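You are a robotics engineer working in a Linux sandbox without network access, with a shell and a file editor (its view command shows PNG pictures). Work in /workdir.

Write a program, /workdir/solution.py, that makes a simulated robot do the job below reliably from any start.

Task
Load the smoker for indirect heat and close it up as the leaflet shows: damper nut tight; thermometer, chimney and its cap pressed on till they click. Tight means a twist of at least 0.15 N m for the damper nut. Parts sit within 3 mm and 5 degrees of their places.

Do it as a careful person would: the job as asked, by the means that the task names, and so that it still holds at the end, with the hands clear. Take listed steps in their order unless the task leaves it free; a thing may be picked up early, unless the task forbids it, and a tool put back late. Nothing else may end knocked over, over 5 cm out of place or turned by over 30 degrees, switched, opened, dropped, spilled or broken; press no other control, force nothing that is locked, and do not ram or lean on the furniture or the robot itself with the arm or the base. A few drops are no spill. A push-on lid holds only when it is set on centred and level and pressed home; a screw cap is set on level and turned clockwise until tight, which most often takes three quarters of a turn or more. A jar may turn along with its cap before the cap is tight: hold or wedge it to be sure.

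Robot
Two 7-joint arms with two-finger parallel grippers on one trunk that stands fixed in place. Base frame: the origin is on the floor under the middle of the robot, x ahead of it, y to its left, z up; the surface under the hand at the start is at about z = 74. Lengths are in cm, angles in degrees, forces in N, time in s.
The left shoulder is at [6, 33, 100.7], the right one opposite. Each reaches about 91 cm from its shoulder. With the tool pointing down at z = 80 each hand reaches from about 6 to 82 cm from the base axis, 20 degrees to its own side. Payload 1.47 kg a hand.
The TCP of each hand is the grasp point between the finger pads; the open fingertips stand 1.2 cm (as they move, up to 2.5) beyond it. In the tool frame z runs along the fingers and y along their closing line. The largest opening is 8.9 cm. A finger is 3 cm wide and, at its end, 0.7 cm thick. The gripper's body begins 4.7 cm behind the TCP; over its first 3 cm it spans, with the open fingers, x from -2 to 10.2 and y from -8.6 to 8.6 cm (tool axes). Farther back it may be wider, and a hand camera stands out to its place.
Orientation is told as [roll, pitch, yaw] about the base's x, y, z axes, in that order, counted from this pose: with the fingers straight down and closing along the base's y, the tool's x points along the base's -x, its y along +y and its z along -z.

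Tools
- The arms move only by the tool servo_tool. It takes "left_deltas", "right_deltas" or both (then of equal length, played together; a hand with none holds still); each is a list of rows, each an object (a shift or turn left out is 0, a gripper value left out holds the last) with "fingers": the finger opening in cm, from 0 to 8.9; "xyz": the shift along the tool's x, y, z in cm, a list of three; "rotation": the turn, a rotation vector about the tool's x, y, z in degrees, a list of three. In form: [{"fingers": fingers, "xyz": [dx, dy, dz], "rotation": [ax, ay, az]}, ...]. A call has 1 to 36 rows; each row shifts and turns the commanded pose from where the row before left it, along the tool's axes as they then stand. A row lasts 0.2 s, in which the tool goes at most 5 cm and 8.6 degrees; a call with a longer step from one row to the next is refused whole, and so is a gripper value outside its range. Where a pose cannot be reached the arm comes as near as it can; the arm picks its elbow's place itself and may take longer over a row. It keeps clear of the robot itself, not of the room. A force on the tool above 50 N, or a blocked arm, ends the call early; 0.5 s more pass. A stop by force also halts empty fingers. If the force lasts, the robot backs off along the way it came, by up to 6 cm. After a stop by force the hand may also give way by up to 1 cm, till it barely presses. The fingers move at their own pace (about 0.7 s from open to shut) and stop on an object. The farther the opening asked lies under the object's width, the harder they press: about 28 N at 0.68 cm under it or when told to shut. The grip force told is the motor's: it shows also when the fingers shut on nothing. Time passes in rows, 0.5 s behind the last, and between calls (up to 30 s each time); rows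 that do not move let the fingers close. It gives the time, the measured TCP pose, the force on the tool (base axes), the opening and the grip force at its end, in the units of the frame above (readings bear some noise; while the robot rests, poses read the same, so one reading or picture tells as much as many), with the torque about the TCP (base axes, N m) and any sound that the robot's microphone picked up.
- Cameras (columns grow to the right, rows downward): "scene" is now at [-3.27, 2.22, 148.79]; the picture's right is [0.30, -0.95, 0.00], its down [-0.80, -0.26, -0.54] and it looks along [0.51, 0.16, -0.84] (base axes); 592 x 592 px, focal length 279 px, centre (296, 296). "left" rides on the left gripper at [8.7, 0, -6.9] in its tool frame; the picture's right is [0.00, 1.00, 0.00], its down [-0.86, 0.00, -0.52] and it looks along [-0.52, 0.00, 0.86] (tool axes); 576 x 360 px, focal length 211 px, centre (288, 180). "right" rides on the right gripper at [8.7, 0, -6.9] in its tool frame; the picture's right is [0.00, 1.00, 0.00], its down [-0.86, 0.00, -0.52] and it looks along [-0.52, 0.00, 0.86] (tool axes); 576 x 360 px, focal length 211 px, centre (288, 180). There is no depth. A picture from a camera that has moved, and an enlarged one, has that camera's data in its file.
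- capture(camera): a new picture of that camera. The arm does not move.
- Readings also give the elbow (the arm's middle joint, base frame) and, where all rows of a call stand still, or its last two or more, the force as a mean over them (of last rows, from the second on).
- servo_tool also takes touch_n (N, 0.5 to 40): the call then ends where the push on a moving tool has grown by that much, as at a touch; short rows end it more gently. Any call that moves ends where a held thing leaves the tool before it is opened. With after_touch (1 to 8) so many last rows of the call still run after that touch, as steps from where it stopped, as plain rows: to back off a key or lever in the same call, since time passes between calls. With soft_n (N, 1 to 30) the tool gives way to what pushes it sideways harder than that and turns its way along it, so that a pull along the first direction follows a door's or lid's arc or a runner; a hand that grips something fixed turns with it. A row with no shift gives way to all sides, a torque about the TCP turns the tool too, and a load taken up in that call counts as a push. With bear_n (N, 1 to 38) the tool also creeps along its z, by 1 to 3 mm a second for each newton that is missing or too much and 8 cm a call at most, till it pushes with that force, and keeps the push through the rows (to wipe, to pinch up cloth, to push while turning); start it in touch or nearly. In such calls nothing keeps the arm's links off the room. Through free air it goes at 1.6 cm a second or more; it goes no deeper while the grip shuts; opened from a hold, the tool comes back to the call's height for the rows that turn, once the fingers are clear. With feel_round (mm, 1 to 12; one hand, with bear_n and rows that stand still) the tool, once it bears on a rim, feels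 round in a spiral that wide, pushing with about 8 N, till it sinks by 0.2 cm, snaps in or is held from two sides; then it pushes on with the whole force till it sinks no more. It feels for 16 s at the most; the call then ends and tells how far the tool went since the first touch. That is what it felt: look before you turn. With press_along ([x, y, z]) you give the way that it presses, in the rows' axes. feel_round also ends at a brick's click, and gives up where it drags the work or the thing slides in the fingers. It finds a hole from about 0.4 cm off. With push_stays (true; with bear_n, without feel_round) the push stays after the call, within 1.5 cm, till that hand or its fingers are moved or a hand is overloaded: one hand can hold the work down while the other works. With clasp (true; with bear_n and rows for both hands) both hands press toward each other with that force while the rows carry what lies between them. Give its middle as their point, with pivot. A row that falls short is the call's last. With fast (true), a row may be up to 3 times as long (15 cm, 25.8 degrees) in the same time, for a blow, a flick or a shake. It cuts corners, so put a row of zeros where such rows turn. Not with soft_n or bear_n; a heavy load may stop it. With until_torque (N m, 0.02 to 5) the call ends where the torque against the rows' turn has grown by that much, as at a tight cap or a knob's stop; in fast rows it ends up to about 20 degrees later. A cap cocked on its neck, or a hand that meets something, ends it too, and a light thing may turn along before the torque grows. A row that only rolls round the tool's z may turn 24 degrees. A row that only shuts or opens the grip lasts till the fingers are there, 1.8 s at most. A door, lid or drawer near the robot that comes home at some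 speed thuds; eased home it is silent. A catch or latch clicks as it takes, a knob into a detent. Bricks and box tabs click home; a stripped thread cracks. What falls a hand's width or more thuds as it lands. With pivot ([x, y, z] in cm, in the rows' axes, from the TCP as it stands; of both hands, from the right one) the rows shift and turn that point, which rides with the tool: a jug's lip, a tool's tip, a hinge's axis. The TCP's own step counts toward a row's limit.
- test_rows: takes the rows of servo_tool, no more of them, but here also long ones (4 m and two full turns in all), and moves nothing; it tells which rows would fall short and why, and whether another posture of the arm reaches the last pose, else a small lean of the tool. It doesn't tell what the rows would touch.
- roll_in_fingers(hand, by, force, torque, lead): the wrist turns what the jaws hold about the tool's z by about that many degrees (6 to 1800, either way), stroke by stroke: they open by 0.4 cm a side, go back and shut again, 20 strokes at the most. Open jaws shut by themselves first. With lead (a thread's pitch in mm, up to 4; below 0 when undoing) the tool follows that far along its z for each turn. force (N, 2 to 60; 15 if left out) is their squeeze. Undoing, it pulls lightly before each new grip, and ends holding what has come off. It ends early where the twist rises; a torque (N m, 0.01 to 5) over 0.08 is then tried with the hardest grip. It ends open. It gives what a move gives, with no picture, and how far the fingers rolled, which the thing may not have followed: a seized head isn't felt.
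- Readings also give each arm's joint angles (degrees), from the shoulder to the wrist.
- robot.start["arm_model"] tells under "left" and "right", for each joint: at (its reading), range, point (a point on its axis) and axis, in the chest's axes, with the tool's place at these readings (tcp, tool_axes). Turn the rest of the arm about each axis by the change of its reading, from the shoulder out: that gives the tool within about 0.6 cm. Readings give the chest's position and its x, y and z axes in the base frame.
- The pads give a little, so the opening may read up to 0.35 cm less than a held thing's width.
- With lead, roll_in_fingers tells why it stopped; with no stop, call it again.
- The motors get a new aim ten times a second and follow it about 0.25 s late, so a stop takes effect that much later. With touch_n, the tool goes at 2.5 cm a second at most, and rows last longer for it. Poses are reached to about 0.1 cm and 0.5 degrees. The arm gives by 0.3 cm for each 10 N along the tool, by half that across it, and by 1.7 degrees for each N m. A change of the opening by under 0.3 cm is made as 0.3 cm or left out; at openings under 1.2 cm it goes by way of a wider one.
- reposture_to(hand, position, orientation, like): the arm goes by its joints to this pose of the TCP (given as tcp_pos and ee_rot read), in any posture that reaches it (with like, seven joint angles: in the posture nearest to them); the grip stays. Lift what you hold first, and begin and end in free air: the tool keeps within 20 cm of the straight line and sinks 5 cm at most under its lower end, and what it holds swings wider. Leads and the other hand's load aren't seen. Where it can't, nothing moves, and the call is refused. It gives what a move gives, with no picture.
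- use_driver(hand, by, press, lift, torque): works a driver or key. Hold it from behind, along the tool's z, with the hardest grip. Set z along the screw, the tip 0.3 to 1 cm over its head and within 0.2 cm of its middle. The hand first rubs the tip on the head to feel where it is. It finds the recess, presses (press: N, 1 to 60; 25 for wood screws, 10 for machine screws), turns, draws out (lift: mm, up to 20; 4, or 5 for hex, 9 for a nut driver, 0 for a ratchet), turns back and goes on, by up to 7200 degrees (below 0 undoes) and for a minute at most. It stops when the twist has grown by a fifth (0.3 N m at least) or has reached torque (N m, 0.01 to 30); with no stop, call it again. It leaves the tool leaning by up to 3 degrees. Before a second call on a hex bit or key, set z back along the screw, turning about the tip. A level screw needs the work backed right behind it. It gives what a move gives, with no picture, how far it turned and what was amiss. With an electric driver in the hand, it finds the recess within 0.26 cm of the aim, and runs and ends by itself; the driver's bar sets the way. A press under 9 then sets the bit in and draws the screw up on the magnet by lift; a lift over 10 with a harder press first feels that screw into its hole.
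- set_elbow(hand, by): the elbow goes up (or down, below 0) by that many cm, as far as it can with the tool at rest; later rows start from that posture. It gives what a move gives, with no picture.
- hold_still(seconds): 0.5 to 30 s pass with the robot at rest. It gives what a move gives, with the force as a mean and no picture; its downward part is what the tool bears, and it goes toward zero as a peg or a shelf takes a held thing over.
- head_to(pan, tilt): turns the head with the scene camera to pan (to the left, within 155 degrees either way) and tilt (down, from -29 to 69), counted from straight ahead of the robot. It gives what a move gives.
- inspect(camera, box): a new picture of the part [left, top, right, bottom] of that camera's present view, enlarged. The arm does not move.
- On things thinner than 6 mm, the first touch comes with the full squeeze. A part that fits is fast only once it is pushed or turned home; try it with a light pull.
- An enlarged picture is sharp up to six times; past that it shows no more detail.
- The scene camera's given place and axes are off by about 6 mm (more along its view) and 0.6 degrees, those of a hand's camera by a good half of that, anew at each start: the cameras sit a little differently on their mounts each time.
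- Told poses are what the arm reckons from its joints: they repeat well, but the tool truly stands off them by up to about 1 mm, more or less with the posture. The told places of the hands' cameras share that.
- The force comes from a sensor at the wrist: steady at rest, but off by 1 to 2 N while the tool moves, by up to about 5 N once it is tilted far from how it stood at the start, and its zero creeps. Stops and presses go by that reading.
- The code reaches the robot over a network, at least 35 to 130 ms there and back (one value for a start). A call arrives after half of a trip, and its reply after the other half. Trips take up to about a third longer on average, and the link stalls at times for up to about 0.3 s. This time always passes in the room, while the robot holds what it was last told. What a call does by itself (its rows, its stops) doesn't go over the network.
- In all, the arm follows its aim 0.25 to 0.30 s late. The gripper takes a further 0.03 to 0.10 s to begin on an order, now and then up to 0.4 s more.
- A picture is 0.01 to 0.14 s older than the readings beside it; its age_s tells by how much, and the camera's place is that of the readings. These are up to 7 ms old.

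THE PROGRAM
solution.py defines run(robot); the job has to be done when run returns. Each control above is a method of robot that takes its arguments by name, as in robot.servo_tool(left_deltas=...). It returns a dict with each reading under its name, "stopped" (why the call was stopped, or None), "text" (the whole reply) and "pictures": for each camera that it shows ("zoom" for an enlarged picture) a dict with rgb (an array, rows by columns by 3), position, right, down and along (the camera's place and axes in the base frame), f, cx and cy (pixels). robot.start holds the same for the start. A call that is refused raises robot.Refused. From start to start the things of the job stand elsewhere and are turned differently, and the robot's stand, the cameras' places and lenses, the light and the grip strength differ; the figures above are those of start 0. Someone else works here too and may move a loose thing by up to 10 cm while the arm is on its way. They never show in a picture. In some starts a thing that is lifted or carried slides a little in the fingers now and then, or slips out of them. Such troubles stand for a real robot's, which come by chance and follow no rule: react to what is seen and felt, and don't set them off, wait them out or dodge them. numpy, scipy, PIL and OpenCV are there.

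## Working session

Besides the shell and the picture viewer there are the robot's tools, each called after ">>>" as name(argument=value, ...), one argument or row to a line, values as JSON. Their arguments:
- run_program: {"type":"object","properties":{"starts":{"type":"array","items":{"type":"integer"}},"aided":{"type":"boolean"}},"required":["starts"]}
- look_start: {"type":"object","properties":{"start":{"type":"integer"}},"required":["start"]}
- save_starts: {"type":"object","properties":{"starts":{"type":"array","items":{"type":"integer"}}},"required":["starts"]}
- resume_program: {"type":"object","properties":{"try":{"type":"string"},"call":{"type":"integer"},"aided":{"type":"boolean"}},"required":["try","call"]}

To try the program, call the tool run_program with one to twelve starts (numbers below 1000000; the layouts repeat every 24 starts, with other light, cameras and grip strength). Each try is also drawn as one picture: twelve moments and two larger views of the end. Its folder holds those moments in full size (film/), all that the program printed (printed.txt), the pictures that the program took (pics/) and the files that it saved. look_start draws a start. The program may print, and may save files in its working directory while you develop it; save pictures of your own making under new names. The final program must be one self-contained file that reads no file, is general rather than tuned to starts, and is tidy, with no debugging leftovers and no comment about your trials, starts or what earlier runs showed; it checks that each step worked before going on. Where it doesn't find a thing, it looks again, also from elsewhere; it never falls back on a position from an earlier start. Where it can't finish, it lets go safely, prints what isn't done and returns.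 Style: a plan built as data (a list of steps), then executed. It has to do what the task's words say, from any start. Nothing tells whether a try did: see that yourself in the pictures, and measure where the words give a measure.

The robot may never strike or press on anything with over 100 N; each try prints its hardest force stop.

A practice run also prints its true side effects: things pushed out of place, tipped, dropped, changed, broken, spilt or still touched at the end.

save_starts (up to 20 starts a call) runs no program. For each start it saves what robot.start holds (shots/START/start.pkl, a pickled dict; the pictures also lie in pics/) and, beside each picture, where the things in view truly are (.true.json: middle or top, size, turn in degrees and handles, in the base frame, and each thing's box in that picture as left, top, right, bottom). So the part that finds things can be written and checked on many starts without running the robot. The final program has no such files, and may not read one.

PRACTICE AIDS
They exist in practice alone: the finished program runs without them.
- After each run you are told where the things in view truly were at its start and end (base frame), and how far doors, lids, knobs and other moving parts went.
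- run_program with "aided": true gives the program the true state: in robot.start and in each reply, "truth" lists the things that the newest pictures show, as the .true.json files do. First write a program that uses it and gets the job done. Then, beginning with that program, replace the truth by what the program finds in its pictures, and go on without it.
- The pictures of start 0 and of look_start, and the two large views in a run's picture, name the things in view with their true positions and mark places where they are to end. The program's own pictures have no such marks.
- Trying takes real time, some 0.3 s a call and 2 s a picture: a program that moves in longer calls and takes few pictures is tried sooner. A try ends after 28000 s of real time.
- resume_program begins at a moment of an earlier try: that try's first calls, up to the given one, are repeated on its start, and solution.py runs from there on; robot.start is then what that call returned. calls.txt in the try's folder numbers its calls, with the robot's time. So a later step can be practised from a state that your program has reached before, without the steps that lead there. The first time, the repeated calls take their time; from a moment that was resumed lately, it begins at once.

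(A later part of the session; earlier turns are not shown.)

```bash
cd /workdir && cat src/30_vision*
```

```text
# ------------------------------------------------------------------------------------------ vision

class Camera:
    """A hand camera. Its offset from the told place is learnt from the pictures."""

    def __init__(self, shift=(0, 0, 0)):
        self.shift = shift            # how far its told place lies from the one that the tool's reading gives
        self.offset = np.zeros(6)
        self.certainty = np.diag(np.power([0.2, 0.2, 0.4, 0.35, 0.35, 0.35], -2))

    def learn_from_fingers(self, views):
        """Places the camera by the outline of the open fingers."""
        for reach in (0.8, 0.5, 0.3, 0.15, 0.1):
            rows, misses, weights = [], [], []
            for view in views:
                points, along = finger_edges(view.opening)
                points = apply(view.tool, points)
                scan = Scan(view, points, along @ view.tool[:3, :3].T, reach)
                miss, strength = scan.nearest()
                rows.append(view.mount_rows(points, scan.sight))
                misses.append(miss)
                weights.append(strength * 140 / len(views))
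            step, normal = solve(*map(np.concatenate, (rows, misses, weights)), 0.4 * reach, self.certainty, self.offset)
            self.offset = self.offset + step
        self.certainty = normal


def solve(rows, misses, weights, widths, prior, moved):
    """A least-squares step that ignores misses far beyond their widths, and its normal matrix."""
    step = np.zeros(len(prior))
    for _ in range(6):
        trusted = rows.T * weights / (1 + ((misses + rows @ step) / widths) ** 2) ** 2
        normal = trusted @ rows + prior
        step = -np.linalg.solve(normal, trusted @ misses + prior @ moved)
    return step, normal


class View:
    """One picture of a hand camera, with the pose of the tool that carried it."""

    def __init__(self, picture, camera, opening):
        axes = Rotation.from_matrix(np.array([picture[k] for k in ("right", "down", "along")]).T)
        self.told = frame(*np.subtract(picture["position"], camera.shift))
        self.told[:3, :3] = axes.as_matrix()
        self.camera, self.opening, self.tool = camera, opening, self.told @ inverse(CAMERA_MOUNT)
        self.focal, self.centre = picture["f"], np.array([picture["cx"], picture["cy"]]) - 0.5
        self.image = np.sqrt(picture["rgb"].astype(np.float32)) * 16
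        self.size = np.array(self.image.shape[1::-1])
        self.blind = self.cover([apply(self.tool, solid) for solid in finger_solids(opening) + [PALM]], 0.1)

    @property
    def pose(self):
        return self.told @ twist(self.camera.offset)

    @property
    def eye(self):
        return self.pose[:3, 3]

    def project(self, points):
        local = apply(inverse(self.pose), points)
        depth = np.maximum(local[..., 2], 0.3)
        return self.focal * local[..., :2] / depth[..., None] + self.centre, depth

    def cover(self, solids, margin):
        """A mask of the pixels that convex solids take up."""
        mask = np.zeros(self.size[::-1], np.uint8)
        for solid in solids:
            pixels, depth = self.project(solid)
            if depth.max() > 1:
                rim = cv2.convexHull(np.clip(pixels, -2e4, 2e4).round().astype(np.int32))
                cv2.fillConvexPoly(mask, rim, 1)
                cv2.polylines(mask, [rim], True, 1, int(2 * margin * self.focal / np.median(depth)) + 1)
        return mask

    def shows(self, points, blind=None):
        """Which points lie in the picture and clear of the gripper."""
        pixels, depth = self.project(points)
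        inside = np.all((pixels > 3) & (pixels < self.size - 4), axis=-1) & (depth > 2)
        u, v = np.where(inside[..., None], pixels, 0).round().astype(int).T
        return inside & ((self.blind if blind is None else blind)[v, u] == 0)

    def sample(self, pixels):
        pixels = pixels.astype(np.float32)
        return cv2.remap(self.image, pixels[..., 0], pixels[..., 1], cv2.INTER_LINEAR, borderMode=cv2.BORDER_REPLICATE)

    @cached_property
    def white(self):
        """The colour of the bench top: the commonest of the pale colours at the height of the table."""
        spots = np.array(list(product(np.arange(24, 86, 1.5), np.arange(-35, 60, 1.5), [TABLE])))
        spots = spots[self.shows(spots)]
        if len(spots) < 20:
            return np.full(3, 190, np.float32)
        tones = np.log(self.sample(self.project(spots)[0][None])[0] + 1)
        pale = tones[(np.ptp(tones, axis=1) < 0.2) & (tones[:, 1] > np.percentile(tones[:, 1], 80) - 0.25)]
        return np.exp(np.median(pale if len(pale) > 5 else tones, axis=0))

    def tones(self, colours):
        """Log brightness, log red/green and log blue/green of colours against the bench top."""
        level = 2 * np.log((colours + 8) / (self.white + 8))
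        return np.stack([level[..., 1], level[..., 0] - level[..., 1], level[..., 2] - level[..., 1]], axis=-1)

    def tones_at(self, points):
        points = points[self.shows(points)]
        return self.tones(self.sample(self.project(points)[0][None])[0]) if len(points) else np.zeros((0, 3))

    @cached_property
    def grain(self):
        """The size of gradient that is no more than noise."""
        return float(np.median(np.abs(cv2.Sobel(self.image[..., 1], cv2.CV_32F, 1, 0)))) / 8

    def mount_rows(self, points, sight):
        """How the points' distances from their planes of sight change with the camera's offset."""
        axes = self.pose[:3, :3]
        return -np.c_[sight @ axes, np.radians(np.cross(points - self.eye, sight)) @ axes]


class Scan:
    """What a view shows across model edges, up to reach to either side of them."""

    def __init__(self, view, points, along, reach):
        self.sight = unit(np.cross(points - view.eye, along))
        pixels, depth = view.project(points)
        tangent = unit(view.project(points + 0.01 * along)[0] - pixels)
        normal = np.c_[-tangent[:, 1], tangent[:, 0]]
        per_cm = np.sum((view.project(points + 0.01 * self.sight)[0] - pixels) * normal, axis=1) / 0.01
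        pixel = np.median(depth) / view.focal
        scale = max(1.0, 0.03 / pixel)
        self.blur = np.hypot(0.6 * pixel, 0.04)
        self.pitch = 0.5 * scale / per_cm                  # cm along the normal of the plane of sight per sample
        self.span = max(2 * reach / pixel / scale, 3)
        self.steps = np.arange(-int(self.span) - 9, int(self.span) + 10)
        grid = pixels[:, None, None] + scale * (0.5 * self.steps[:, None, None] * normal[:, None, None]
                                                + np.arange(-2, 3)[:, None] * tangent[:, None, None])
        strips = view.sample(grid.reshape(len(points), -1, 2)).reshape(len(points), -1, 5, 3)
        self.slope = slope = 2 * length(gaussian_filter1d(strips.mean(2), 1.8, axis=1, order=1))
        drift = length(strips[:, :, 3:].mean(2) - strips[:, :, :2].mean(2)) / 3
        crisp = np.maximum(slope - np.minimum(np.roll(slope, 6, 1), np.roll(slope, -6, 1)), 0) ** 2
        peak = (slope > np.roll(slope, 1, 1)) & (slope >= np.roll(slope, -1, 1)) & (np.abs(self.steps) <= self.span)
        self.strength = peak * crisp / (crisp + (1 + 1.5 * view.grain) ** 2 + 2 * drift ** 2)

    def nearest(self):
        """How far each point lies from the likeliest edge across it, and how clear that edge is."""
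        merit = self.strength * self.slope ** 0.2 * np.exp(-1.4 * (self.steps / self.span) ** 2)
        rows, best = np.arange(len(merit)), np.clip(merit.argmax(1), 1, len(self.steps) - 2)
        before, top, after = (self.slope[rows, best + k] for k in (-1, 0, 1))
        between = 0.5 * np.clip((before - after) / (before - 2 * top + after - 1e-9), -1, 1)
        return -(self.steps[best] + between) * self.pitch, self.strength[rows, best]

    def votes(self, shifts, width):
        """How clear an edge each point would lie on after each of the shifts (one column for each)."""
        sigma = max(width, self.blur) / np.median(np.abs(self.pitch))
        spread = self.strength.copy()
        for k in range(1, int(2 * sigma) + 2):
            fall = np.exp(-0.5 * (k / sigma) ** 2)
            spread = np.maximum(spread, fall * np.maximum(np.roll(self.strength, k, 1), np.roll(self.strength, -k, 1)))
        index = np.clip(np.rint(shifts / self.pitch[:, None]).astype(int) - self.steps[0], 0, len(self.steps) - 1)
        return np.take_along_axis(spread, index, axis=1)


def hidden_by(things, points, eye):
    hidden = np.zeros(len(points), bool)
    for thing in things:
        rays, to_middle = eye - points, thing.middle - points
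        share = np.clip(np.sum(rays * to_middle, axis=1) / np.sum(rays ** 2, axis=1), 0, 1)
        index = np.flatnonzero((length(to_middle - share[:, None] * rays) < thing.kind.shape.radius) & ~hidden)
        if len(index):
            into = inverse(thing.pose)
            hidden[index] = thing.kind.shape.hides(apply(into, points[index]), apply(into, eye))
    return hidden


def visible_edges(thing, views, others, most=400):
    """For each view that shows the thing: edge points in its own frame, their directions and lengths."""
    edges, others = {}, [other for other in others if other is not thing]
    for view in views:
        if view.shows(apply(thing.pose, thing.kind.shape.surface)).any():
            points, along, span = thing.trace or thing.kind.shape.outline(apply(inverse(thing.pose), view.eye))
            index = np.flatnonzero(view.shows(apply(thing.pose, points)))
            stride = len(index) // most + 1
            index = index[::stride]
            index = index[~hidden_by(others, apply(thing.pose, points[index]), view.eye)]
            if len(index) > 5:
                edges[view] = points[index], along[index], span[index] * stride
    return edges


ON_TABLE = (2, 2, 0.001, 0.01, 0.01, 20)
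ANY_WAY = (1, 1, 1, 15, 15, 20)
DICE = np.random.default_rng(0).uniform(-1, 1, (700, 6)) * np.r_[0, np.ones(699)][:, None]


def scans_of(thing, edges, reach, axes):
    """For each view: its scan of the thing's edges, their lengths, and how a motion shifts each across itself."""
    for view, (points, along, span) in edges.items():
        points = apply(thing.pose, points)
        scan = Scan(view, points, along @ thing.pose[:3, :3].T, reach)
        yield view, scan, span, np.c_[scan.sight @ axes, np.radians(np.cross(points - thing.middle, scan.sight)) @ axes]


def nudge(thing, motion, axes):
    pivot = frame(*thing.middle)
    thing.pose = pivot @ twist(np.r_[axes @ motion[:3], axes @ motion[3:]]) @ inverse(pivot) @ thing.pose


def vote(thing, edges, spread, reach, axes):
    """The motion, up to reach, that puts most of the thing's edges on edges in the views."""
    scans = list(scans_of(thing, edges, 1.5 * reach, axes))
    scope = np.minimum(1.5 * np.array(spread), np.repeat([reach, np.degrees(reach / thing.kind.shape.radius)], 3))
    motions = DICE * scope
    for width in (reach / 5, 0):
        tally = sum((span / scan.blur) @ scan.votes(rows @ motions.T, width) for _, scan, span, rows in scans)
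        ranked = motions[np.argsort(-tally * (1 - 0.01 * np.sum(np.square(motions / spread), axis=1)))]
        motions = np.resize(ranked[:10], DICE.shape) + 0.22 * DICE * scope
    return ranked[0]


def fit(things, views, others=(), spread=ON_TABLE, reach=0.7, axes=np.eye(3), calibrate=False, most=400):
    """Moves the things, by up to about reach, till their edges lie on those in the views.

    spread tells how far each may be off, along and about the given axes. With calibrate the
    cameras' offsets are improved too.
    """
    cameras = list(dict.fromkeys(view.camera for view in views)) if calibrate else []
    prior = block_diag(*[np.diag(np.power(spread, -2.0))] * len(things), *(camera.certainty for camera in cameras))
    moved = np.zeros((len(things) + len(cameras), 6))
    for i, thing in enumerate(things):
        edges = visible_edges(thing, views, others, min(most, 120))
        if edges and not calibrate:
            moved[i] = vote(thing, edges, spread, reach, axes)
            nudge(thing, moved[i], axes)
    edges = [visible_edges(thing, views, others, most) for thing in things]
    for reach in (0.4, 0.3, 0.2, 0.12, 0.08) if calibrate else (0.2, 0.12, 0.08):
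        terms = []
        for i, thing in enumerate(things):
            for view, scan, span, own in scans_of(thing, edges[i], reach, axes):
                miss, strength = scan.nearest()
                rows = np.zeros((len(miss), *moved.shape))
                rows[:, i] = own
                if calibrate:
                    points = apply(thing.pose, edges[i][view][0])
                    rows[:, len(things) + cameras.index(view.camera)] = view.mount_rows(points, scan.sight)
                terms.append((rows.reshape(len(miss), -1), miss, strength * span / scan.blur ** 2 / np.sqrt(1 + span.sum() / 10),
                              np.full(len(miss), max(0.35 * reach, 1.3 * scan.blur))))
        if not terms:
            break
        step, normal = solve(*map(np.concatenate, zip(*terms)), prior, moved.ravel())
        moved += step.reshape(-1, 6)
        for thing, motion in zip(things, step.reshape(-1, 6)):
            nudge(thing, motion, axes)
        for camera, motion in zip(cameras, step.reshape(-1, 6)[len(things):]):
            camera.offset = camera.offset + motion
    for thing, seen in zip(things, edges):
        thing.support = support_of(thing, seen)
    for k, camera in enumerate(cameras, len(things)):
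        own = slice(6 * k, 6 * k + 6)
        camera.certainty = inverse(inverse(normal)[own, own] + np.diag(np.repeat([0.01, 0.03], 3) ** 2))


def support_of(thing, edges):
    """The share of the thing's visible edges that the views bear out. A glimpse of it counts for little."""
    found = seen = most = 0.0
    for _, scan, span, _ in scans_of(thing, edges, 0.15, np.eye(3)):
        miss, strength = scan.nearest()
        found += np.sum(span * strength * np.exp(-0.5 * (miss / (1.5 * scan.blur)) ** 2)) / scan.blur
        seen += span.sum() / scan.blur
        most = max(most, span.sum())
    return found / (seen + 1e-9) * min(1.0, most / (2.5 * thing.kind.shape.radius))


def trace_of(thing, view, others):
    """The thing's edges as a view shows them: each model point is moved onto the edge next to it."""
    edges = visible_edges(Thing(thing.kind, thing.pose), [view], others)
    for _, scan, span, _ in scans_of(thing, edges, 0.2, np.eye(3)):
        (points, along, _), (miss, strength) = edges[view], scan.nearest()
        return points - miss[:, None] * scan.sight @ thing.pose[:3, :3], along, span * strength


def tone_of(thing, views, others=()):
    """The median tone of a thing's upper side in the views."""
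    points = apply(thing.pose, thing.kind.shape.middle + 0.8 * (top_points(thing.kind, thing.pose) - thing.kind.shape.middle))
    others = [other for other in others if other is not thing]
    tones = np.vstack([view.tones_at(points[~hidden_by(others, points, view.eye)]) for view in views])
    return np.median(tones, axis=0) if len(tones) else np.zeros(3)


def top_points(kind, pose):
    """Points of the surface that show from above, in the kind's own frame."""
    points = kind.shape.surface
    points = points[~kind.shape.hides(points, apply(inverse(pose), pose[:3, 3] + (0, 0, 500)))]
    return points[::len(points) // 60 + 1]


def tone_match(kind, tones):
    return 1 / (1 + 0.25 * np.sum(np.square((tones - np.float32(kind.tone)) / np.float32([0.5, 0.12, 0.15])), axis=-1))


class Sweep:
    """The views laid over each other on level planes, where a part's outline shows at its own height."""

    CELL, STEP, TURNS = 0.3, 0.5, 8

    def __init__(self, views, low, high, masked=()):
        self.low = np.array(low, float)
        self.size = tuple(((np.array(high) - low) / self.CELL).astype(int))
        self.views = [(v, 1 - (v.blind | v.cover(masked, 0.2))) for v in views]
        self.levels = {}

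    def level(self, z):
        """Edge strength by direction, and tone, on the plane nearest to z."""
        key = round((z - TABLE) / self.STEP)
        if key not in self.levels:
            self.levels[key] = self.merge(TABLE + key * self.STEP)
        return self.levels[key]

    def merge(self, z):
        cells = np.array([[0, self.CELL, self.low[0]], [self.CELL, 0, self.low[1]], [0, 0, z], [0, 0, 1]])
        x, y = np.meshgrid(*(low + self.CELL * np.arange(n, dtype=np.float32) for low, n in zip(self.low, self.size)),
                           indexing="ij")
        total, weights = np.zeros((*self.size, 5), np.float32), np.zeros(self.size, np.float32)
        for view, free in self.views:
            lens = np.array([[view.focal, 0, view.centre[0]], [0, view.focal, view.centre[1]], [0, 0, 1]])
            warp = lens @ inverse(view.pose)[:3] @ cells
            eye = view.eye
            blurred = cv2.GaussianBlur(view.image, None, max(0.4, 0.4 * self.CELL * view.focal / (eye[2] - z)))
            flat = cv2.warpPerspective(blurred, warp, self.size[::-1], flags=cv2.WARP_INVERSE_MAP | cv2.INTER_LINEAR)
            valid = cv2.warpPerspective(free, warp, self.size[::-1], flags=cv2.WARP_INVERSE_MAP | cv2.INTER_NEAREST)
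            ahead = (x - eye[0]) * view.pose[0, 2] + (y - eye[1]) * view.pose[1, 2] + (z - eye[2]) * view.pose[2, 2] > 2
            steep = (eye[2] - z) ** 2 / ((x - eye[0]) ** 2 + (y - eye[1]) ** 2 + (eye[2] - z) ** 2)
            weight = (cv2.erode(valid, None) * ahead * steep ** 2).astype(np.float32)
            dx, dy = cv2.Sobel(flat, cv2.CV_32F, 0, 1) / 8, cv2.Sobel(flat, cv2.CV_32F, 1, 0) / 8
            xx, yy, xy = (cv2.transform(p, np.ones((1, 3))) for p in (dx * dx, dy * dy, dx * dy))
            energy = xx + yy + 15
            total += weight[..., None] * np.dstack([(xx - yy) / energy, 2 * xy / energy, view.tones(flat)])
            weights += weight
        cos, sin = (cv2.GaussianBlur(total[..., k] / (weights + 0.1), None, 0.7) for k in (0, 1))
        doubled = 2 * np.pi * np.arange(self.TURNS) / self.TURNS
        return ([np.float32(np.cos(a)) * cos + np.float32(np.sin(a)) * sin for a in doubled],
                total[..., 2:] / (weights[..., None] + 1e-6))

    def gather(self, total, plane, point):
        """Adds what the plane holds at an offset from each cell."""
        shifts = np.round(point[:2] / self.CELL).astype(int)
        if np.all(np.abs(shifts) < self.size):
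            to = tuple(slice(max(-s, 0), n - max(s, 0)) for s, n in zip(shifts, self.size))
            source = tuple(slice(max(s, 0), n - max(-s, 0)) for s, n in zip(shifts, self.size))
            total[to] += plane[source]

    def candidates(self, kind, rest, count, yaws=None):
        """The likeliest poses of a kind that lies in a rest pose (which holds its height), with their scores."""
        shape = kind.shape
        points, along, span = shape.outline(apply(inverse(rest), apply(rest, shape.middle) + (0, 0, 300)))
        points, along = apply(rest, points), along @ rest[:3, :3].T
        span = span * (np.abs(along[:, 2]) < 0.8)
        chosen = np.searchsorted(np.cumsum(span), (np.arange(90) + 0.5) / 90 * span.sum())
        points, along = points[chosen], along[chosen]
        tops = apply(rest, shape.middle + 0.7 * (top_points(kind, rest)[::4] - shape.middle))
        height = np.percentile(points[:, 2], 70)
        likeness = tone_match(kind, self.level(height)[1])
        if yaws is None:
            arc = 360 if rest[2, 2] < 0.99 else 360 / kind.fold if kind.fold else 0
            yaws = np.linspace(0, arc, int(arc / min(15, 40 / shape.radius)) + 1, endpoint=False)
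        best, best_yaw = np.full(self.size, -1, np.float32), np.zeros(self.size, np.float32)
        for yaw in yaws:
            edges, tones = np.zeros(self.size, np.float32), np.zeros(self.size, np.float32)
            directions = np.arctan2(along[:, 1], along[:, 0]) + np.radians(yaw + 90)
            for point, direction in zip(apply(frame(yaw=yaw), points), directions):
                self.gather(edges, self.level(point[2])[0][round(direction / np.pi * self.TURNS) % self.TURNS], point)
            for point in apply(frame(yaw=yaw), tops):
                self.gather(tones, likeness, point)
            score = (edges / len(points) + 0.05) * tones / len(tops)
            best_yaw[score > best] = yaw
            np.maximum(best, score, out=best)
        peaks = np.argwhere(best == cv2.dilate(best, np.ones((9, 9), np.uint8)))
        peaks = peaks[np.argsort(-best[tuple(peaks.T)])[:count]]
        return [(best[i, j], frame(*(self.low + self.CELL * np.array([i, j])), 0, best_yaw[i, j]) @ rest) for i, j in peaks]


def find_bench(views):
    """Of the rectangles whose edges the views show, the one that is palest within against without."""
    def paleness(pose, beyond):
        x, y = 32.8 + beyond, 49 + beyond
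        line = np.linspace([(-x, -y, 0), (-x, -y, 0), (-x, y, 0)], [(-x, y, 0), (0, -y, 0), (0, y, 0)], 40)
        return tone_match(BENCH, np.vstack([view.tones_at(apply(pose, line.reshape(-1, 3))) for view in views])).mean()

    guesses = Sweep(views, (15, -60), (100, 80)).candidates(BENCH, frame(z=TABLE), 20, [0])
    bench = Thing(BENCH, max(guesses, key=lambda guess: guess[0] * (paleness(guess[1], -1.2) - paleness(guess[1], 1.2)))[1])
    fit([bench], views)
    return bench.pose


def overlap(a, b):
    """The larger share of one thing that lies within the other's hull."""
    if length(a.middle - b.middle) > a.kind.shape.radius + b.kind.shape.radius:
        return 0.0
    shares = []
    for one, other in ((a, b), (b, a)):
        points, planes = one.kind.shape.surface, other.kind.shape.hull_planes
        points = apply(inverse(other.pose) @ one.pose, points[::len(points) // 150 + 1])
        shares.append(np.mean((points @ planes[:, :3].T + planes[:, 3]).max(1) < -0.1))
    return max(shares)


def best_views(views, point, count):
    """The views that show a point from nearest and steepest."""
    def worth(view):
        ray = view.eye - point
        return view.shows(point + block(-2, 2, -2, 2, 0, 0)).mean() * view.focal * ray[2] / (ray @ ray)
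    return sorted(views, key=worth, reverse=True)[:count]


def search(kinds, views, known, low, high, floors, least):
    """Finds things of the listed kinds between the corners low and high, if their merit reaches least.

    floors lists the level surfaces that they may lie on, as (the thing it belongs to, height).
    """
    solid = [t for t in known if all(t is not owner for owner, _ in floors) and t.kind is not BENCH]
    masked = [apply(t.pose, t.kind.shape.hull) for t in solid]
    masked += [apply(t.pose, part) for t in known if t.kind is BENCH
               for part in OVERHANG + BENCH_EDGES + SURROUNDINGS.shape.solids[1:]]
    sweep, options = Sweep(views, low, high, masked), []
    for kind in dict.fromkeys(kinds):
        guesses = [(score, Thing(kind, pose)) for (owner, height), rest in product(floors, kind.rests)
                   for score, pose in sweep.candidates(kind, raised(rest, height), 20)
                   if lies_over(apply(pose, kind.shape.middle), owner)]
        guesses = [thing for _, thing in sorted(guesses, key=lambda guess: -guess[0])
                   if all(overlap(thing, other) < 0.15 for other in solid)]
        for guess in guesses[:kinds.count(kind) + (2 if kind.shape.radius > 6 else 7)]:
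            near = best_views(views, guess.middle, 5)
            options += [weigh(Thing(kind, guess.pose @ mistake), near, known) for mistake in kind.mistakes]
            if any(owner.kind is BOARD and lies_over(guess.middle, owner) for owner, _ in floors):
                options.append(weigh(guess, near, known, ANY_WAY))
    found, missing = [], list(kinds)
    for merit, thing in sorted(options, key=lambda option: -option[0]):
        if merit > least and thing.kind in missing and all(overlap(thing, other) < 0.15 for other in found + solid):
            found.append(thing)
            missing.remove(thing.kind)
    return found


def weigh(thing, views, known, spread=ON_TABLE):
    """Fits a guess, and returns its merit with it."""
    fit([thing], views, known, spread)
    merit = thing.support * tone_match(thing.kind, tone_of(thing, views, known)) ** 0.5
    if thing.kind.details:
        details = Thing(Kind("details", thing.kind.details), thing.pose)
        merit *= 0.7 + 0.6 * support_of(details, visible_edges(details, views, [*known, thing]))
    return merit * (1 if spread is ON_TABLE else 0.9), thing


def lies_over(point, owner):
    shape = owner.kind.shape
    beyond = np.abs(apply(inverse(owner.pose), point) - shape.middle) - np.ptp(shape.corners, axis=0) / 2
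    return np.all(beyond[:2] < ((0, 10) if owner.kind is BENCH else 2))


def straighten(thing):
    """Turns a round thing about its own axis so that its y lies level, as grips on a lying part need it."""
    if thing.kind.fold == 0 and np.hypot(*thing.pose[2, :2]) > 0.05:
        thing.pose = thing.pose @ frame(yaw=np.degrees(np.arctan2(thing.pose[2, 1], thing.pose[2, 0])))


def pose_freely(thing, views, known, heights):
    """Fits a small thing that may lie any way, trying many tilts; a rest on one of the heights is preferred."""
    kind, options = thing.kind, []
    for tilt in (0, 25, 50, 75, 100, 130, 180):
        for heading in np.arange(0, 360, 45 if 0 < tilt < 180 else 360):
            lean = frame(yaw=heading) @ turn(y=tilt) @ frame(yaw=yaw_of(thing.pose) - heading)
            guess = Thing(kind, frame(*thing.middle) @ lean @ frame(*-kind.shape.middle))
            fit([guess], views, known, ANY_WAY, 0.8, most=80)
            options.append(guess)
    options = sorted(options, key=lambda guess: -guess.support)[:4]
    for guess in options:
        fit([guess], views, known, ANY_WAY, 0.3)
    best = max(options, key=lambda guess: guess.support)
    thing.pose, thing.support = best.pose, 0.93 * best.support
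    for guess, flip, rest, height in product(options[:2], kind.flips, kind.rests, heights):
        pose = guess.pose @ flip
        if abs(tilt_of(pose) - tilt_of(rest)) < 12:
            heading = np.degrees(np.arctan2(pose[1, 2], pose[0, 2])) if tilt_of(rest) else yaw_of(pose)
            resting = Thing(kind, frame(*guess.middle[:2], height, heading) @ rest)
            if abs(resting.middle[2] - guess.middle[2]) < 0.5:
                fit([resting], views, known, ON_TABLE, 0.3)
                if resting.support > thing.support:
                    thing.pose, thing.support = resting.pose, resting.support
    straighten(thing)
```

```bash
cd /workdir && cat src/40_arm* src/50_planning*
```

```text
# --------------------------------------------------------------------------------------------- arm

class Lost(Setback):
    """The part has left the fingers."""


def pace(start, poses, step, angle):
    """Poses along straight lines through the given ones, at most a step and an angle apart."""
    paced = []
    for a, b in zip([start, *poses], poses):
        distance, turned = gap(a, b)
        count = max(int(np.ceil(max(distance / step, turned / angle) - 1e-6)), 1)
        paced += [between(a, b, (k + 1) / count) for k in range(count)]
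    return paced


def rows_through(start, poses):
    motions = [motion_of(inverse(a) @ b) for a, b in zip([start, *poses], poses)]
    return [{"xyz": motion[:3].tolist(), "rotation": motion[3:].tolist()} for motion in motions]


AT_EASE = [10, -50, -30, 127, -23, 97, -95]


class Arm:
    """One arm with its gripper and camera. Both arms share the latest readings."""

    def __init__(self, robot, name, readings):
        self.robot, self.name, self.side, self.readings = robot, name, HANDS[name], readings
        self.shoulder = np.add(readings["chest position"], (6, 33 * self.side, 0))
        self.camera = Camera(readings["pictures"][name]["position"] - (self.pose @ CAMERA_MOUNT)[:3, 3])
        self.load = None              # the thing in the fingers
        self.load_pose = None         # its pose in the tool frame

    def read(self, what):
        return self.readings[f"{self.name}_{what}"]

    @property
    def pose(self):
        pose = frame(*self.read("tcp_pos"))
        pose[:3, :3] = Rotation.from_euler("xyz", self.read("ee_rot"), degrees=True).as_matrix()
        return pose @ DOWN

    @property
    def opening(self):
        return max(self.read("grip_width"), 0.0)

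    @property
    def load_points(self):
        return apply(self.load_pose, self.load.kind.shape.surface) if self.load else None

    def take(self, part, pose):
        """Notes that the fingers hold a part at a pose in the tool frame."""
        self.load, self.load_pose = part, pose
        part.pose, part.base, part.views = self.pose @ pose, None, ()

    def release(self):
        self.load.trace, self.load = None, None

    def call(self, control, **arguments):
        reply = getattr(self.robot, control)(**arguments)
        self.readings.update(reply)
        if self.load:
            self.load.pose = self.pose @ self.load_pose
        return reply

    def servo(self, rows, **options):
        """Plays the rows. Returns the reply of the call that was stopped, or else of the last."""
        for first in range(0, len(rows), 36):
            reply = self.call("servo_tool", **{f"{self.name}_deltas": rows[first:first + 36]}, **options)
            if reply["stopped"]:
                break
        if self.load and not self.grips():
            raise Lost(f"the {self.load.kind.name} left the fingers")
        return reply

    def grips(self):
        return self.opening > 0.12 and self.read("gripper_force") > 1

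    def move(self, *poses, step=3.5, opening=None):
        """Moves through free air."""
        rows = rows_through(self.pose, pace(self.pose, poses, step, 8)) + [{}]
        if opening is not None:
            rows[0]["fingers"] = float(opening)
        stopped = self.servo(rows)["stopped"]
        distance, angle = gap(self.pose, poses[-1])
        if stopped or distance > 1 or angle > 4:
            raise Setback(f"the {self.name} arm did not get there: {stopped or 'it fell short'}")

    def align(self, pose):
        """Moves a short way, as exactly as the arm can."""
        for _ in range(3):
            distance, angle = gap(self.pose, pose)
            if angle > 0.6:
                self.move(pose, step=1.5)
            elif distance > 0.05:
                self.move(frame(*(pose - self.pose)[:3, 3]) @ self.pose, step=1.5)

    def feel_to(self, pose, force, step=0.4):
        """Moves toward a pose till something resists. Returns how far it then still is from it."""
        self.servo(rows_through(self.pose, pace(self.pose, [pose], step, 2)), touch_n=force)
        return length(pose[:3, 3] - self.pose[:3, 3])

    def bear_down(self, force, feel=None, seconds=1.0):
        """Presses straight down, feeling round for the way in if feel (mm) is given."""
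        options = {"feel_round": feel} if feel else {}
        return self.servo([{}] * round(seconds / 0.2), bear_n=force, press_along=(-self.pose[2, :3]).tolist(), **options)

    def set_fingers(self, opening):
        self.servo([{"fingers": float(np.clip(opening, 0, 8.9))}, {}])

    def unwind(self):
        """Brings the elbow back up where a long reach has left the arm in an awkward posture."""
        if self.read("elbow")[2] < 118 or np.abs(self.read("joint angles")[:3]).max() > 100:
            self.call("reposture_to", hand=self.name, position=self.read("tcp_pos"), orientation=self.read("ee_rot"), like=AT_EASE)

    def can_follow(self, poses):
        kept = [poses[i] for i in np.unique(np.linspace(len(poses) - 1, 0, 34).round().astype(int))]
        reply = self.robot.test_rows(**{f"{self.name}_deltas": rows_through(self.pose, kept)})
        return f"{self.name} hand would fall short" not in reply

    def look(self, points=None):
        """A view from the hand, enlarged to the points if there are any."""
        box = np.array([0, 0, 576, 360])
        if points is not None:
            local = apply(inverse(self.pose @ CAMERA_MOUNT @ twist(self.camera.offset)), points)
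            lens = self.robot.start["pictures"][self.name]
            pixels = np.clip(lens["f"] * local[:, :2] / np.maximum(local[:, 2:], 1) + box[2:] / 2, 0, box[2:])
            size = box[2:] * np.clip(((np.ptp(pixels, axis=0) + 16) / box[2:]).max(), 0.2, 1)
            corner = np.clip((pixels.min(0) + pixels.max(0) - size) / 2, 0, box[2:] - size)
            box = np.r_[corner, corner + size].round().astype(int)
        if box[2] - box[0] > 520:
            picture = self.robot.capture(camera=self.name)["pictures"][self.name]
        else:
            picture = self.robot.inspect(camera=self.name, box=box.tolist())["pictures"]["zoom"]
        return View(picture, self.camera, self.opening)

    def look_at(self, thing):
        shape = thing.kind.shape
        return self.look(apply(thing.pose, shape.middle + 1.4 * (shape.hull - shape.middle)))

    def effort(self, poses):
        """What it takes the arm to go to each of the poses; infinity for those near its limits."""
        strain, turns = self.strain(poses), self.heading(poses)[0] - self.heading(self.pose)[0]
        ways = length(poses[:, :3, 3] - self.pose[:3, 3])
        return np.where(strain < 0.9, strain + ways / 60 + np.abs(turns) / 200, np.inf)

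    def heading(self, poses):
        """The tool's yaw, counted within the range that the last joint can turn through."""
        out = poses[..., :3, 3] - 24.7 * poses[..., :3, 2] - self.shoulder
        azimuth = np.degrees(np.arctan2(out[..., 1], out[..., 0]))
        turned = self.side * (yaw_of(poses @ DOWN) - azimuth) % 360
        return azimuth + self.side * turned, turned

    def strain(self, poses):
        """How hard the poses are for the arm: nothing when they are easy, 1 at the limit of what is safe."""
        along = poses[..., :3, 2]
        back = self.shoulder - (poses[..., :3, 3] - 24.7 * along)
        out = 7.6 * unit(back - np.sum(back * along, axis=-1, keepdims=True) * along) - back
        reach = length(out)
        dip = np.arccos(np.clip((35.1 ** 2 + reach ** 2 - 29.8 ** 2) / (70.2 * reach), -1, 1)) + np.radians(12.7)
        dip -= np.arcsin(out[..., 2] / reach)
        bend = np.degrees(np.arctan2(-along[..., 2], np.sum(along[..., :2] * unit(out[..., :2]), axis=-1)) - dip)
        return np.max([np.zeros_like(reach), (reach - 56) / 6.5, (22 - reach) / 8, (15 - bend) / 40,
                       (np.abs(self.heading(poses)[1] - 180) - 115) / 33], axis=0)
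# ---------------------------------------------------------------------------------------- planning

HEAD_ROOM = 2.5                   # the hand comes straight down to a part, and leaves it, from at least this height


class Relief:
    """The height of everything that stands about, over a square of the table, and the bench's overhang."""

    def __init__(self, things, bench, middle, half, cell):
        self.bench, self.cell, self.low = bench, cell, np.asarray(middle[:2]) - half
        self.heights = np.full((int(2 * half / cell),) * 2, TABLE, np.float32)
        self.widened = {}
        for thing in [*things, Thing(SURROUNDINGS, bench.pose), Thing(PILLARS, frame())]:
            if thing is not bench:
                shape = thing.kind.hollow or thing.kind.shape
                for solid, planes in zip(shape.solids, shape.planes):
                    self.add(apply(thing.pose, solid), planes @ inverse(thing.pose))

    def add(self, solid, planes):
        cells = (solid[:, :2] - self.low) / self.cell
        first = np.maximum(cells.min(0).round().astype(int), 0)
        last = np.minimum(cells.max(0).round().astype(int) + 1, len(self.heights))
        if np.all(last > first):
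            inside = np.zeros(last - first, np.uint8)
            cv2.fillConvexPoly(inside, cv2.convexHull(((cells - first)[:, ::-1] * 16).round().astype(np.int32)), 1, shift=4)
            index = np.argwhere(inside) + first
            roof = planes[planes[:, 2] > 0.15]
            tops = (-((self.low + self.cell * index) @ roof[:, :2].T + roof[:, 3]) / roof[:, 2]).min(1)
            self.heights[tuple(index.T)] = np.maximum(self.heights[tuple(index.T)], np.minimum(tops, solid[:, 2].max()))

    def lift(self, poses, points, margin):
        """How far each pose would have to rise for the points to clear everything, with a margin sideways."""
        size = 2 * round(margin / self.cell) + 1
        if size not in self.widened:
            self.widened[size] = cv2.dilate(self.heights, cv2.getStructuringElement(cv2.MORPH_ELLIPSE, (size, size)))
        lifts = [np.zeros(0)]
        for first in range(0, len(poses), 200):
            x, y, z = spread_out(poses[first:first + 200], points)
            i, j = (np.clip((c - np.float32(low)) / self.cell + 0.5, 0, len(self.heights) - 1).astype(np.int32)
                    for c, low in zip((x, y), self.low))
            lifts.append((self.widened[size][i, j] - z).max(1))
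        return np.concatenate(lifts)

    def hand_lift(self, poses, opening, margin):
        fingers, hand = finger_points(round(opening, 1))
        return np.maximum(self.lift(poses, fingers, margin) + 0.1, self.lift(poses, hand, margin + 0.4) + 0.5)


def cramped(bench, poses, points, margin):
    """Which poses bring the points within the margin of the shelf or the leaflet."""
    x, y, z = spread_out(inverse(bench.pose) @ poses, points)
    beyond_edge = x > 21.9 - margin + 0.31 * np.maximum(z - 19, 0)
    return np.any(beyond_edge & (np.abs(y) < 22.4 + margin) & (z > 15.5 - margin), axis=1)


def sweep_poses(arm, start, end):
    """Poses from start to end; the tool turns the way that the last joint allows."""
    yaws = [arm.heading(pose)[0] for pose in (start, end)]
    leans = [motion_of(pose @ DOWN @ frame(yaw=-yaw)) for pose, yaw in zip((start, end), yaws)]
    change = leans[1] - leans[0]
    count = int(max(length(change[:3]) / 2.5, np.hypot(length(change[3:]), yaws[1] - yaws[0]) / 7.5)) + 1
    return [twist(leans[0] + share * change) @ frame(yaw=yaws[0] + share * (yaws[1] - yaws[0])) @ DOWN
            for share in np.linspace(0, 1, count + 1)]


def route(arm, relief, start, end, opening, load=None):
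    """Poses that lead from start to end, no higher than it takes to clear everything; None if there are none.

    load holds the points of what the hand carries, in the tool frame.
    """
    points = np.vstack([*finger_points(round(opening, 1)), *([] if load is None else [load])])[::2]
    front = relief.bench.pose[0, 3]
    for limit, margin in ((999, 2), (front + 8, 2), (front, 2), (front - 12, 2), (999, 1), (front, 1), (front - 12, 1)):
        stops = [start, *(frame(min(limit - pose[0, 3], 0)) @ pose for pose in (start, end)), end]
        poses = np.array([pose for a, b in zip(stops, stops[1:]) if max(gap(a, b)) > 1e-3
                          for pose in sweep_poses(arm, a, b)] or [end])
        needed = poses[:, 2, 3] + relief.lift(poses, points, margin) + 0.75 * margin
        needed[[0, -1]] = np.maximum(needed[[0, -1]], poses[[0, -1], 2, 3])
        needed = maximum_filter1d(needed, 3)
        poses[:, 2, 3] = np.maximum(poses[:, 2, 3], np.minimum(np.maximum.accumulate(needed),
                                                              np.maximum.accumulate(needed[::-1])[::-1]))
        allowed = max(1.15, *arm.strain(np.array([start, end])) + 0.05)
        if arm.strain(poses).max() < allowed and not cramped(relief.bench, poses, points, 0.75 * margin).any():
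            return [*poses, end]
    return None


@lru_cache
def grips_of(kind, index):
    """The tool poses of one of a kind's holds, in the part's frame, as it closes and as it carries; and their costs."""
    hold, grips = kind.holds[index], []
    for (i, point), (j, depth), pitch, roll, spin, side in product(enumerate(hold.points), enumerate(hold.depths),
                                                                   hold.pitches, hold.rolls, hold.spins, hold.sides):
        if side * pitch >= 0 and (pitch or not side):
            square = frame(*point, spin) @ DOWN @ turn(x=hold.slant) @ turn(y=pitch)
            inward = frame(side, 0, depth - fingertip(hold.width))
            closing = square @ turn(x=roll) @ inward
            cost = 0.2 * i + 0.4 * j + min(abs(pitch), 60) / 40 + abs(roll) / (5 if hold.squares else 12) + abs(side)
            grips.append((closing, square @ inward if hold.squares else closing, cost))
    return [np.array(column) for column in zip(*grips)]


class Transfer(NamedTuple):
    cost: float
    arm: Arm
    part: Thing
    origin: np.ndarray            # where it lies
    hold: Hold
    grip: np.ndarray              # the tool in the part's frame as it closes
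    carry: np.ndarray             # and as it carries the part
    opening: float                # of the fingers on their way down to the part
    goal: np.ndarray              # the part's pose at the end, as the grip suits it
    drop: float


def release_opening(width):
    return max(width + 0.55, 1.4)


def ease(arms, relief, poses, max_tilt):
    """For each arm, what the poses cost it; infinity where they are out of the question."""
    tilt = tilt_of(poses @ DOWN)
    strain = np.array([arm.strain(poses) for arm in arms])
    fine = np.flatnonzero((tilt <= max_tilt) & (strain.min(0) < 1))
    strain = np.maximum(strain, [arm.strain(raised(poses, HEAD_ROOM)) - 0.1 for arm in arms])
    cost = np.full(len(poses), np.inf)
    for margin, price in ((1, 1.5), (2.5, 0)):
        fine = fine[~(cramped(relief.bench, poses[fine], HAND_POINTS, margin) | cramped(relief.bench, raised(poses[fine], HEAD_ROOM), HAND_POINTS, margin))]
        cost[fine] = price
    return np.where(strain < 1, cost + (tilt / 40) ** 2 + 2 * strain ** 2, np.inf)


def pick_costs(arms, around, without, poses, width):
    """What it costs each arm to grip at the poses, and how wide to open for it."""
    costs = ease(arms, around, poses, 70)
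    price, opening = np.full(len(poses), np.inf), np.zeros(len(poses))
    left = np.flatnonzero(np.isfinite(costs.min(0)))
    left = left[without.hand_lift(poses[left], width, 0.1) <= 0]
    for room, margin, extra in ((0.9, 0.5, 0), (0.6, 0.3, 0.5), (1.3, 0.3, 0.7), (0.35, 0.1, 1.5), (0.9, 0.1, 1.5)):
        wide = min(max(width + 2 * room, 1.3), 8.8)
        clear = around.hand_lift(poses[left], wide, margin) <= 0
        price[left[clear]], opening[left[clear]] = extra, wide
        left = left[~clear]
    return costs + price, opening


def place_costs(arms, relief, poses, width, max_tilt, may_drop):
    """What it costs each arm to let go at the poses, and from how much higher it has to do that."""
    costs = ease(arms, relief, poses, max_tilt)
    price, drop = np.full(len(poses), np.inf), np.zeros(len(poses))
    left = np.flatnonzero(np.isfinite(costs.min(0)))
    for margin, extra in ((0.1, 2), (0.3, 0.5), (0.5, 0)):
        lift = np.max([relief.hand_lift(poses[left], wide, margin) for wide in (width, release_opening(width))], axis=0)
        left, lift = left[lift <= may_drop], np.maximum(lift[lift <= may_drop], 0)
        better = extra + 2.5 * lift < price[left]
        price[left[better]], drop[left[better]] = (extra + 2.5 * lift)[better], lift[better]
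    return costs + price, drop


def transfers(arms, part, goals, things, max_tilt):
    """The ways to take a part from where it lies to one of the goal poses, which lie at one spot."""
    kind, bench, others = part.kind, things[0], [thing for thing in things if thing is not part]
    around, without = (Relief(group, bench, part.middle, 32, 0.1) for group in (things, others))
    there = Relief(others, bench, goals[0][:3, 3], 32, 0.1)
    found = []
    for index, hold in enumerate(kind.holds):
        closing, carrying, costs = grips_of(kind, index)
        closing, carrying = (kind.symmetries[None] @ poses[:, None] for poses in (closing, carrying))
        pick, opening = pick_costs(arms, around, without, part.pose @ closing.reshape(-1, 4, 4), hold.width)
        pick, opening = pick.reshape(len(arms), len(costs), -1), opening.reshape(len(costs), -1)
        useful = np.flatnonzero(np.isfinite(pick).any(axis=(0, 2)))
        for goal in goals if len(useful) else ():
            place, drop = place_costs(arms, there, goal @ carrying[useful].reshape(-1, 4, 4), hold.width, max_tilt, kind.may_drop)
            place, drop = place.reshape(len(arms), len(useful), -1), drop.reshape(len(useful), -1)
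            for (a, arm), (u, g) in product(enumerate(arms), enumerate(useful)):
                if np.isfinite(pick[a, g].min() + place[a, u].min()):
                    turns = arm.heading(part.pose @ closing[g])[0][:, None] - arm.heading(goal @ carrying[g])[0]
                    pairs = pick[a, g, :, None] + place[a, u] + np.abs(turns) / 300
                    i, j = np.unravel_index(pairs.argmin(), pairs.shape)
                    found.append(Transfer(costs[g] + pairs[i, j], arm, part, part.pose, hold, closing[g, i], carrying[g, i], opening[g, i],
                                          goal @ carrying[g, j] @ inverse(carrying[g, i]), drop[u, j]))
    return found


def looking_at(point, distance, heading, elevation):
    """The tool pose whose camera looks at a point, from a heading and down by an elevation."""
    tool = frame(yaw=heading) @ turn(y=elevation - 58.8) @ DOWN
    camera = tool @ CAMERA_MOUNT
    return frame(*(point - distance * camera[:3, 2] - camera[:3, 3])) @ tool
```

```bash
cd /workdir && cat src/60_scene*
```

```text
# ------------------------------------------------------------------------------------------- scene

SEEN = 0.3                        # the least support of a thing that is where it is taken to be
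CLEARLY = 0.2                     # the gain in support from which a thing counts as having moved
SEARCH_ORDER = [[FIREBOX, LID], [BASKET, PAN, GRATE, BOARD, MEAT, STICK], [BAFFLE],
                [BRIQUETTE, CUP, DAMPER, NUT, THERMOMETER, PIPE, CAP]]
FLOORS = {BOARD: 0.8, FIREBOX: 2.9, PAN: 0.15, GRATE: 0.47, LID: 6.2}
PARKED = {name: frame(26, 52 * side, 110, 100 * side) @ DOWN for name, side in HANDS.items()}


class Scene:
    """What stands on the bench, and the arms that move about over it and look at it."""

    def __init__(self, robot, kinds):
        readings = dict(robot.start)
        self.arms = [Arm(robot, name, readings) for name in HANDS]
        self.bench = Thing(BENCH, frame(), found=False)
        self.inventory = [self.bench] + [Thing(kind, frame(), found=False) for kind in kinds]

    @property
    def things(self):
        return [thing for thing in self.inventory if all(link.found for link in thing.stack)]

    @property
    def standing(self):
        return [thing for thing in self.things if all(thing is not arm.load for arm in self.arms)]

    def besides(self, thing):
        return [other for other in self.things if other is not thing]

    def relief(self, without=None):
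        return Relief([thing for thing in self.standing if thing is not without], self.bench, (55, 10), 90, 0.5)

    def relocate(self, thing, pose):
        """Moves a thing in the model, and with it all that rests on it."""
        for other in self.inventory:
            if other.base is thing:
                self.relocate(other, pose @ inverse(thing.pose) @ other.pose)
        thing.pose = pose

    # Getting about.

    def go(self, arm, pose, opening=None):
        """Takes an arm to a pose, round and over everything known, once the other arm is out of the way."""
        if pose is not PARKED[arm.name]:
            self.make_way(arm)
        poses = route(arm, self.relief(), arm.pose, pose, max(arm.opening, opening or 0), arm.load_points)
        if poses is None or not arm.can_follow(poses):
            raise Setback(f"there is no way for the {arm.name} arm")
        arm.move(*poses, opening=opening)

    def make_way(self, arm):
        for other in self.arms:
            if other is not arm:
                self.park(other)

    def parked(self, arm):
        return gap(arm.pose, PARKED[arm.name])[0] < 3

    def park(self, arm):
        if not self.parked(arm):
            self.go(arm, PARKED[arm.name])
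            arm.unwind()

    def hover_over(self, arm, pose, height):
        """The highest pose, up to a height over the given one, that suits the arm and is clear of the shelf."""
        poses = np.array([raised(pose, h) for h in [*np.arange(height, HEAD_ROOM, -0.5), HEAD_ROOM]])
        fine = (arm.strain(poses) < 1.05) & ~cramped(self.bench, poses, HAND_POINTS, 1.6)
        return poses[np.argmax(fine) if fine.any() else -1]

    # Looking.

    def survey(self, aside=0.0):
        """Looks down on the whole bench and finds whatever is not known yet."""
        views = []
        for arm, spots in zip(self.arms, ((22, 50), (-28, -2))):
            views += self.overhead(arm, [(41 + aside, y + aside, 95 * arm.side) for y in spots])
        if not self.bench.found:
            for arm in self.arms:
                arm.camera.learn_from_fingers([view for view in views if view.camera is arm.camera])
            self.bench.pose, self.bench.found = find_bench(views), True
        x, y = self.bench.pose[:2, 3]
        for arm, spots in zip(self.arms[::-1], ((-14, -38), (36, 10))):
            views += self.overhead(arm, [(x + 13 - aside, y + spot + aside, 180) for spot in spots])
        fit([self.bench], views)
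        self.take_stock(views, (x - 36, y - 60), (x + 34, y + 60))
        fit([thing for thing in self.standing if thing.kind in (FIREBOX, LID, BASKET, PAN, STICK) and not thing.base],
            views, self.things, calibrate=True)
        for thing in self.standing[1:]:
            if not thing.base and thing.views:
                fit([thing], thing.views, self.things, reach=0.3)

    def overhead(self, arm, spots):
        views = []
        for x, y, heading in spots:
            pose = looking_at(np.array([x, y, TABLE]), 39, heading, 90)
            if self.bench.found:
                self.go(arm, pose, 8.9)
            else:
                arm.move(*sweep_poses(arm, arm.pose, pose), opening=8.9)
            views += [arm.look(), arm.look(block(-18, 18, -18, 18, 0, 0) + (x, y, TABLE))]
        return views

    def look_round(self, point, radius, count):
        """Views of what lies within a radius of a point, from as many different sides as asked."""
        relief, views = self.relief(), []
        poses = np.array([looking_at(point, max(22, 1.8 * radius) + farther, heading, elevation)
                          for farther, heading, elevation in product((0, 8), range(0, 360, 20), (90, 75, 60, 48))])
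        eyes, targets = (poses @ CAMERA_MOUNT)[:, :3, 3], point + block(-1.5, 1.5, -1.5, 1.5, 0.5, 0.5)
        screens = [thing for thing in self.standing if length(thing.middle - point) > 2]
        costs = np.array([4 * hidden_by(screens, targets, eye).mean() for eye in eyes])
        costs[(relief.hand_lift(poses, 8.9, 2) > -2) | cramped(self.bench, poses, HAND_POINTS, 3)] = np.inf
        costs += length(eyes - point) / 20 + (tilt_of(poses @ DOWN) / 60) ** 2
        for _ in range(count + 3):
            totals = np.array([costs + arm.effort(poses) for arm in self.arms])
            which, index = np.unravel_index(totals.argmin(), totals.shape)
            if len(views) == count or not np.isfinite(totals.min()):
                break
            costs += 3 * np.clip(1 - angle_between(eyes - point, eyes[index] - point) / 40, 0, 1)
            with suppress(Setback):
                self.go(self.arms[which], poses[index], 8.9)
                views.append(self.arms[which].look(point + radius * np.vstack([np.eye(3), -np.eye(3)])))
        if not views:
            raise Setback("there is nowhere to look from")
        return views

    def shows(self, views, thing):
        """Whether the views take in enough of a thing's place to tell if it is there."""
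        spans = [span.sum() for _, _, span in visible_edges(thing, views, self.things).values()]
        return max(spans, default=0) > 2.5 * thing.kind.shape.radius

    def refit(self, thing, views, spread=ON_TABLE, reach=0.7, keep=True):
        """Improves a thing's pose by new views. Tells whether they show it within about reach of where it was.

        Its earlier views go on counting unless the new ones clearly show it elsewhere.
        """
        others, trial = self.besides(thing), Thing(thing.kind, thing.pose)
        before = support_of(trial, visible_edges(trial, views, others))
        fit([trial], views, others, spread, reach)
        thing.support = trial.support
        if trial.support < SEEN:
            return False
        if thing.views and (trial.support < before + CLEARLY or length(trial.middle - thing.middle) < 0.3):
            views, trial.pose = best_views([*thing.views, *views], thing.middle, 6), thing.pose
            fit([trial], views, others, spread, 0.3)
        else:
            thing.views = ()
        if keep:
            thing.views = views
        self.relocate(thing, trial.pose)
        return True

    def take_stock(self, views, low, high, floors=()):
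        """Forgets loose things that the views no longer show, and searches them for the missing ones."""
        for thing in self.standing[1:]:
            near = best_views(views, thing.middle, 4)
            if not thing.base and sum(self.shows([view], thing) for view in near) >= 2:
                thing.found = self.refit(thing, near)
        for kinds, least in product(SEARCH_ORDER, (0.55, 0.43, 0.33)):
            missing = [thing for thing in self.inventory if not thing.found and thing.kind in kinds]
            if missing:
                boards = [(t, TABLE + FLOORS[BOARD]) for t in self.things if t.kind is BOARD and BRIQUETTE in kinds]
                for find in search([thing.kind for thing in missing], views, self.things, low, high,
                                   [(self.bench, TABLE), *boards, *floors], least):
                    thing = next(thing for thing in missing if thing.kind is find.kind and not thing.found)
                    self.relocate(thing, find.pose)
                    thing.found, thing.support, thing.views = True, find.support, best_views(views, find.middle, 5)

    def floors_near(self, point, within):
        """The level surfaces near a point, as (the thing each belongs to, height)."""
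        return [(thing, thing.pose[2, 3] + FLOORS[thing.kind]) for thing in self.standing
                if thing.kind in FLOORS and length((thing.middle - point)[:2]) < thing.kind.shape.radius + within]

    def examine(self, thing):
        """Finds out from close by, and from several sides, just how a thing lies."""
        small = thing.kind.small
        views = self.look_round(thing.middle, thing.kind.shape.radius + 3 * small, 2 + small)
        if small:
            heights = [TABLE] + [height for _, height in self.floors_near(thing.middle, 2)]
            pose_freely(thing, views, self.besides(thing), heights)
            thing.views = views
        if thing.support < SEEN if small else not self.refit(thing, views):
            self.look_for(thing)
            raise Setback(f"the {thing.kind.name} is not where it was")

    def look_for(self, thing):
        """Searches round the place of a thing that is no longer there. Returns the views."""
        near, radius = thing.middle, 13 + thing.kind.shape.radius
        thing.found, thing.base = False, None
        floors = [floor for floor in self.floors_near(near, 12) if floor[0].kind is not BOARD]
        views = self.look_round(np.array([*near[:2], TABLE + 3]), radius, 3)
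        self.take_stock(views, near[:2] - radius - 8, near[:2] + radius + 8, floors)
        return views

    def find(self, candidates):
        """Those of the things whose place is known, surveying the bench afresh while there are none."""
        for aside in (None, 4, -4):
            if aside:
                self.survey(aside)
            found = [thing for thing in candidates if thing in self.things]
            if found:
                return found
        raise Setback(f"the {candidates[0].kind.name} is nowhere to be seen")
```

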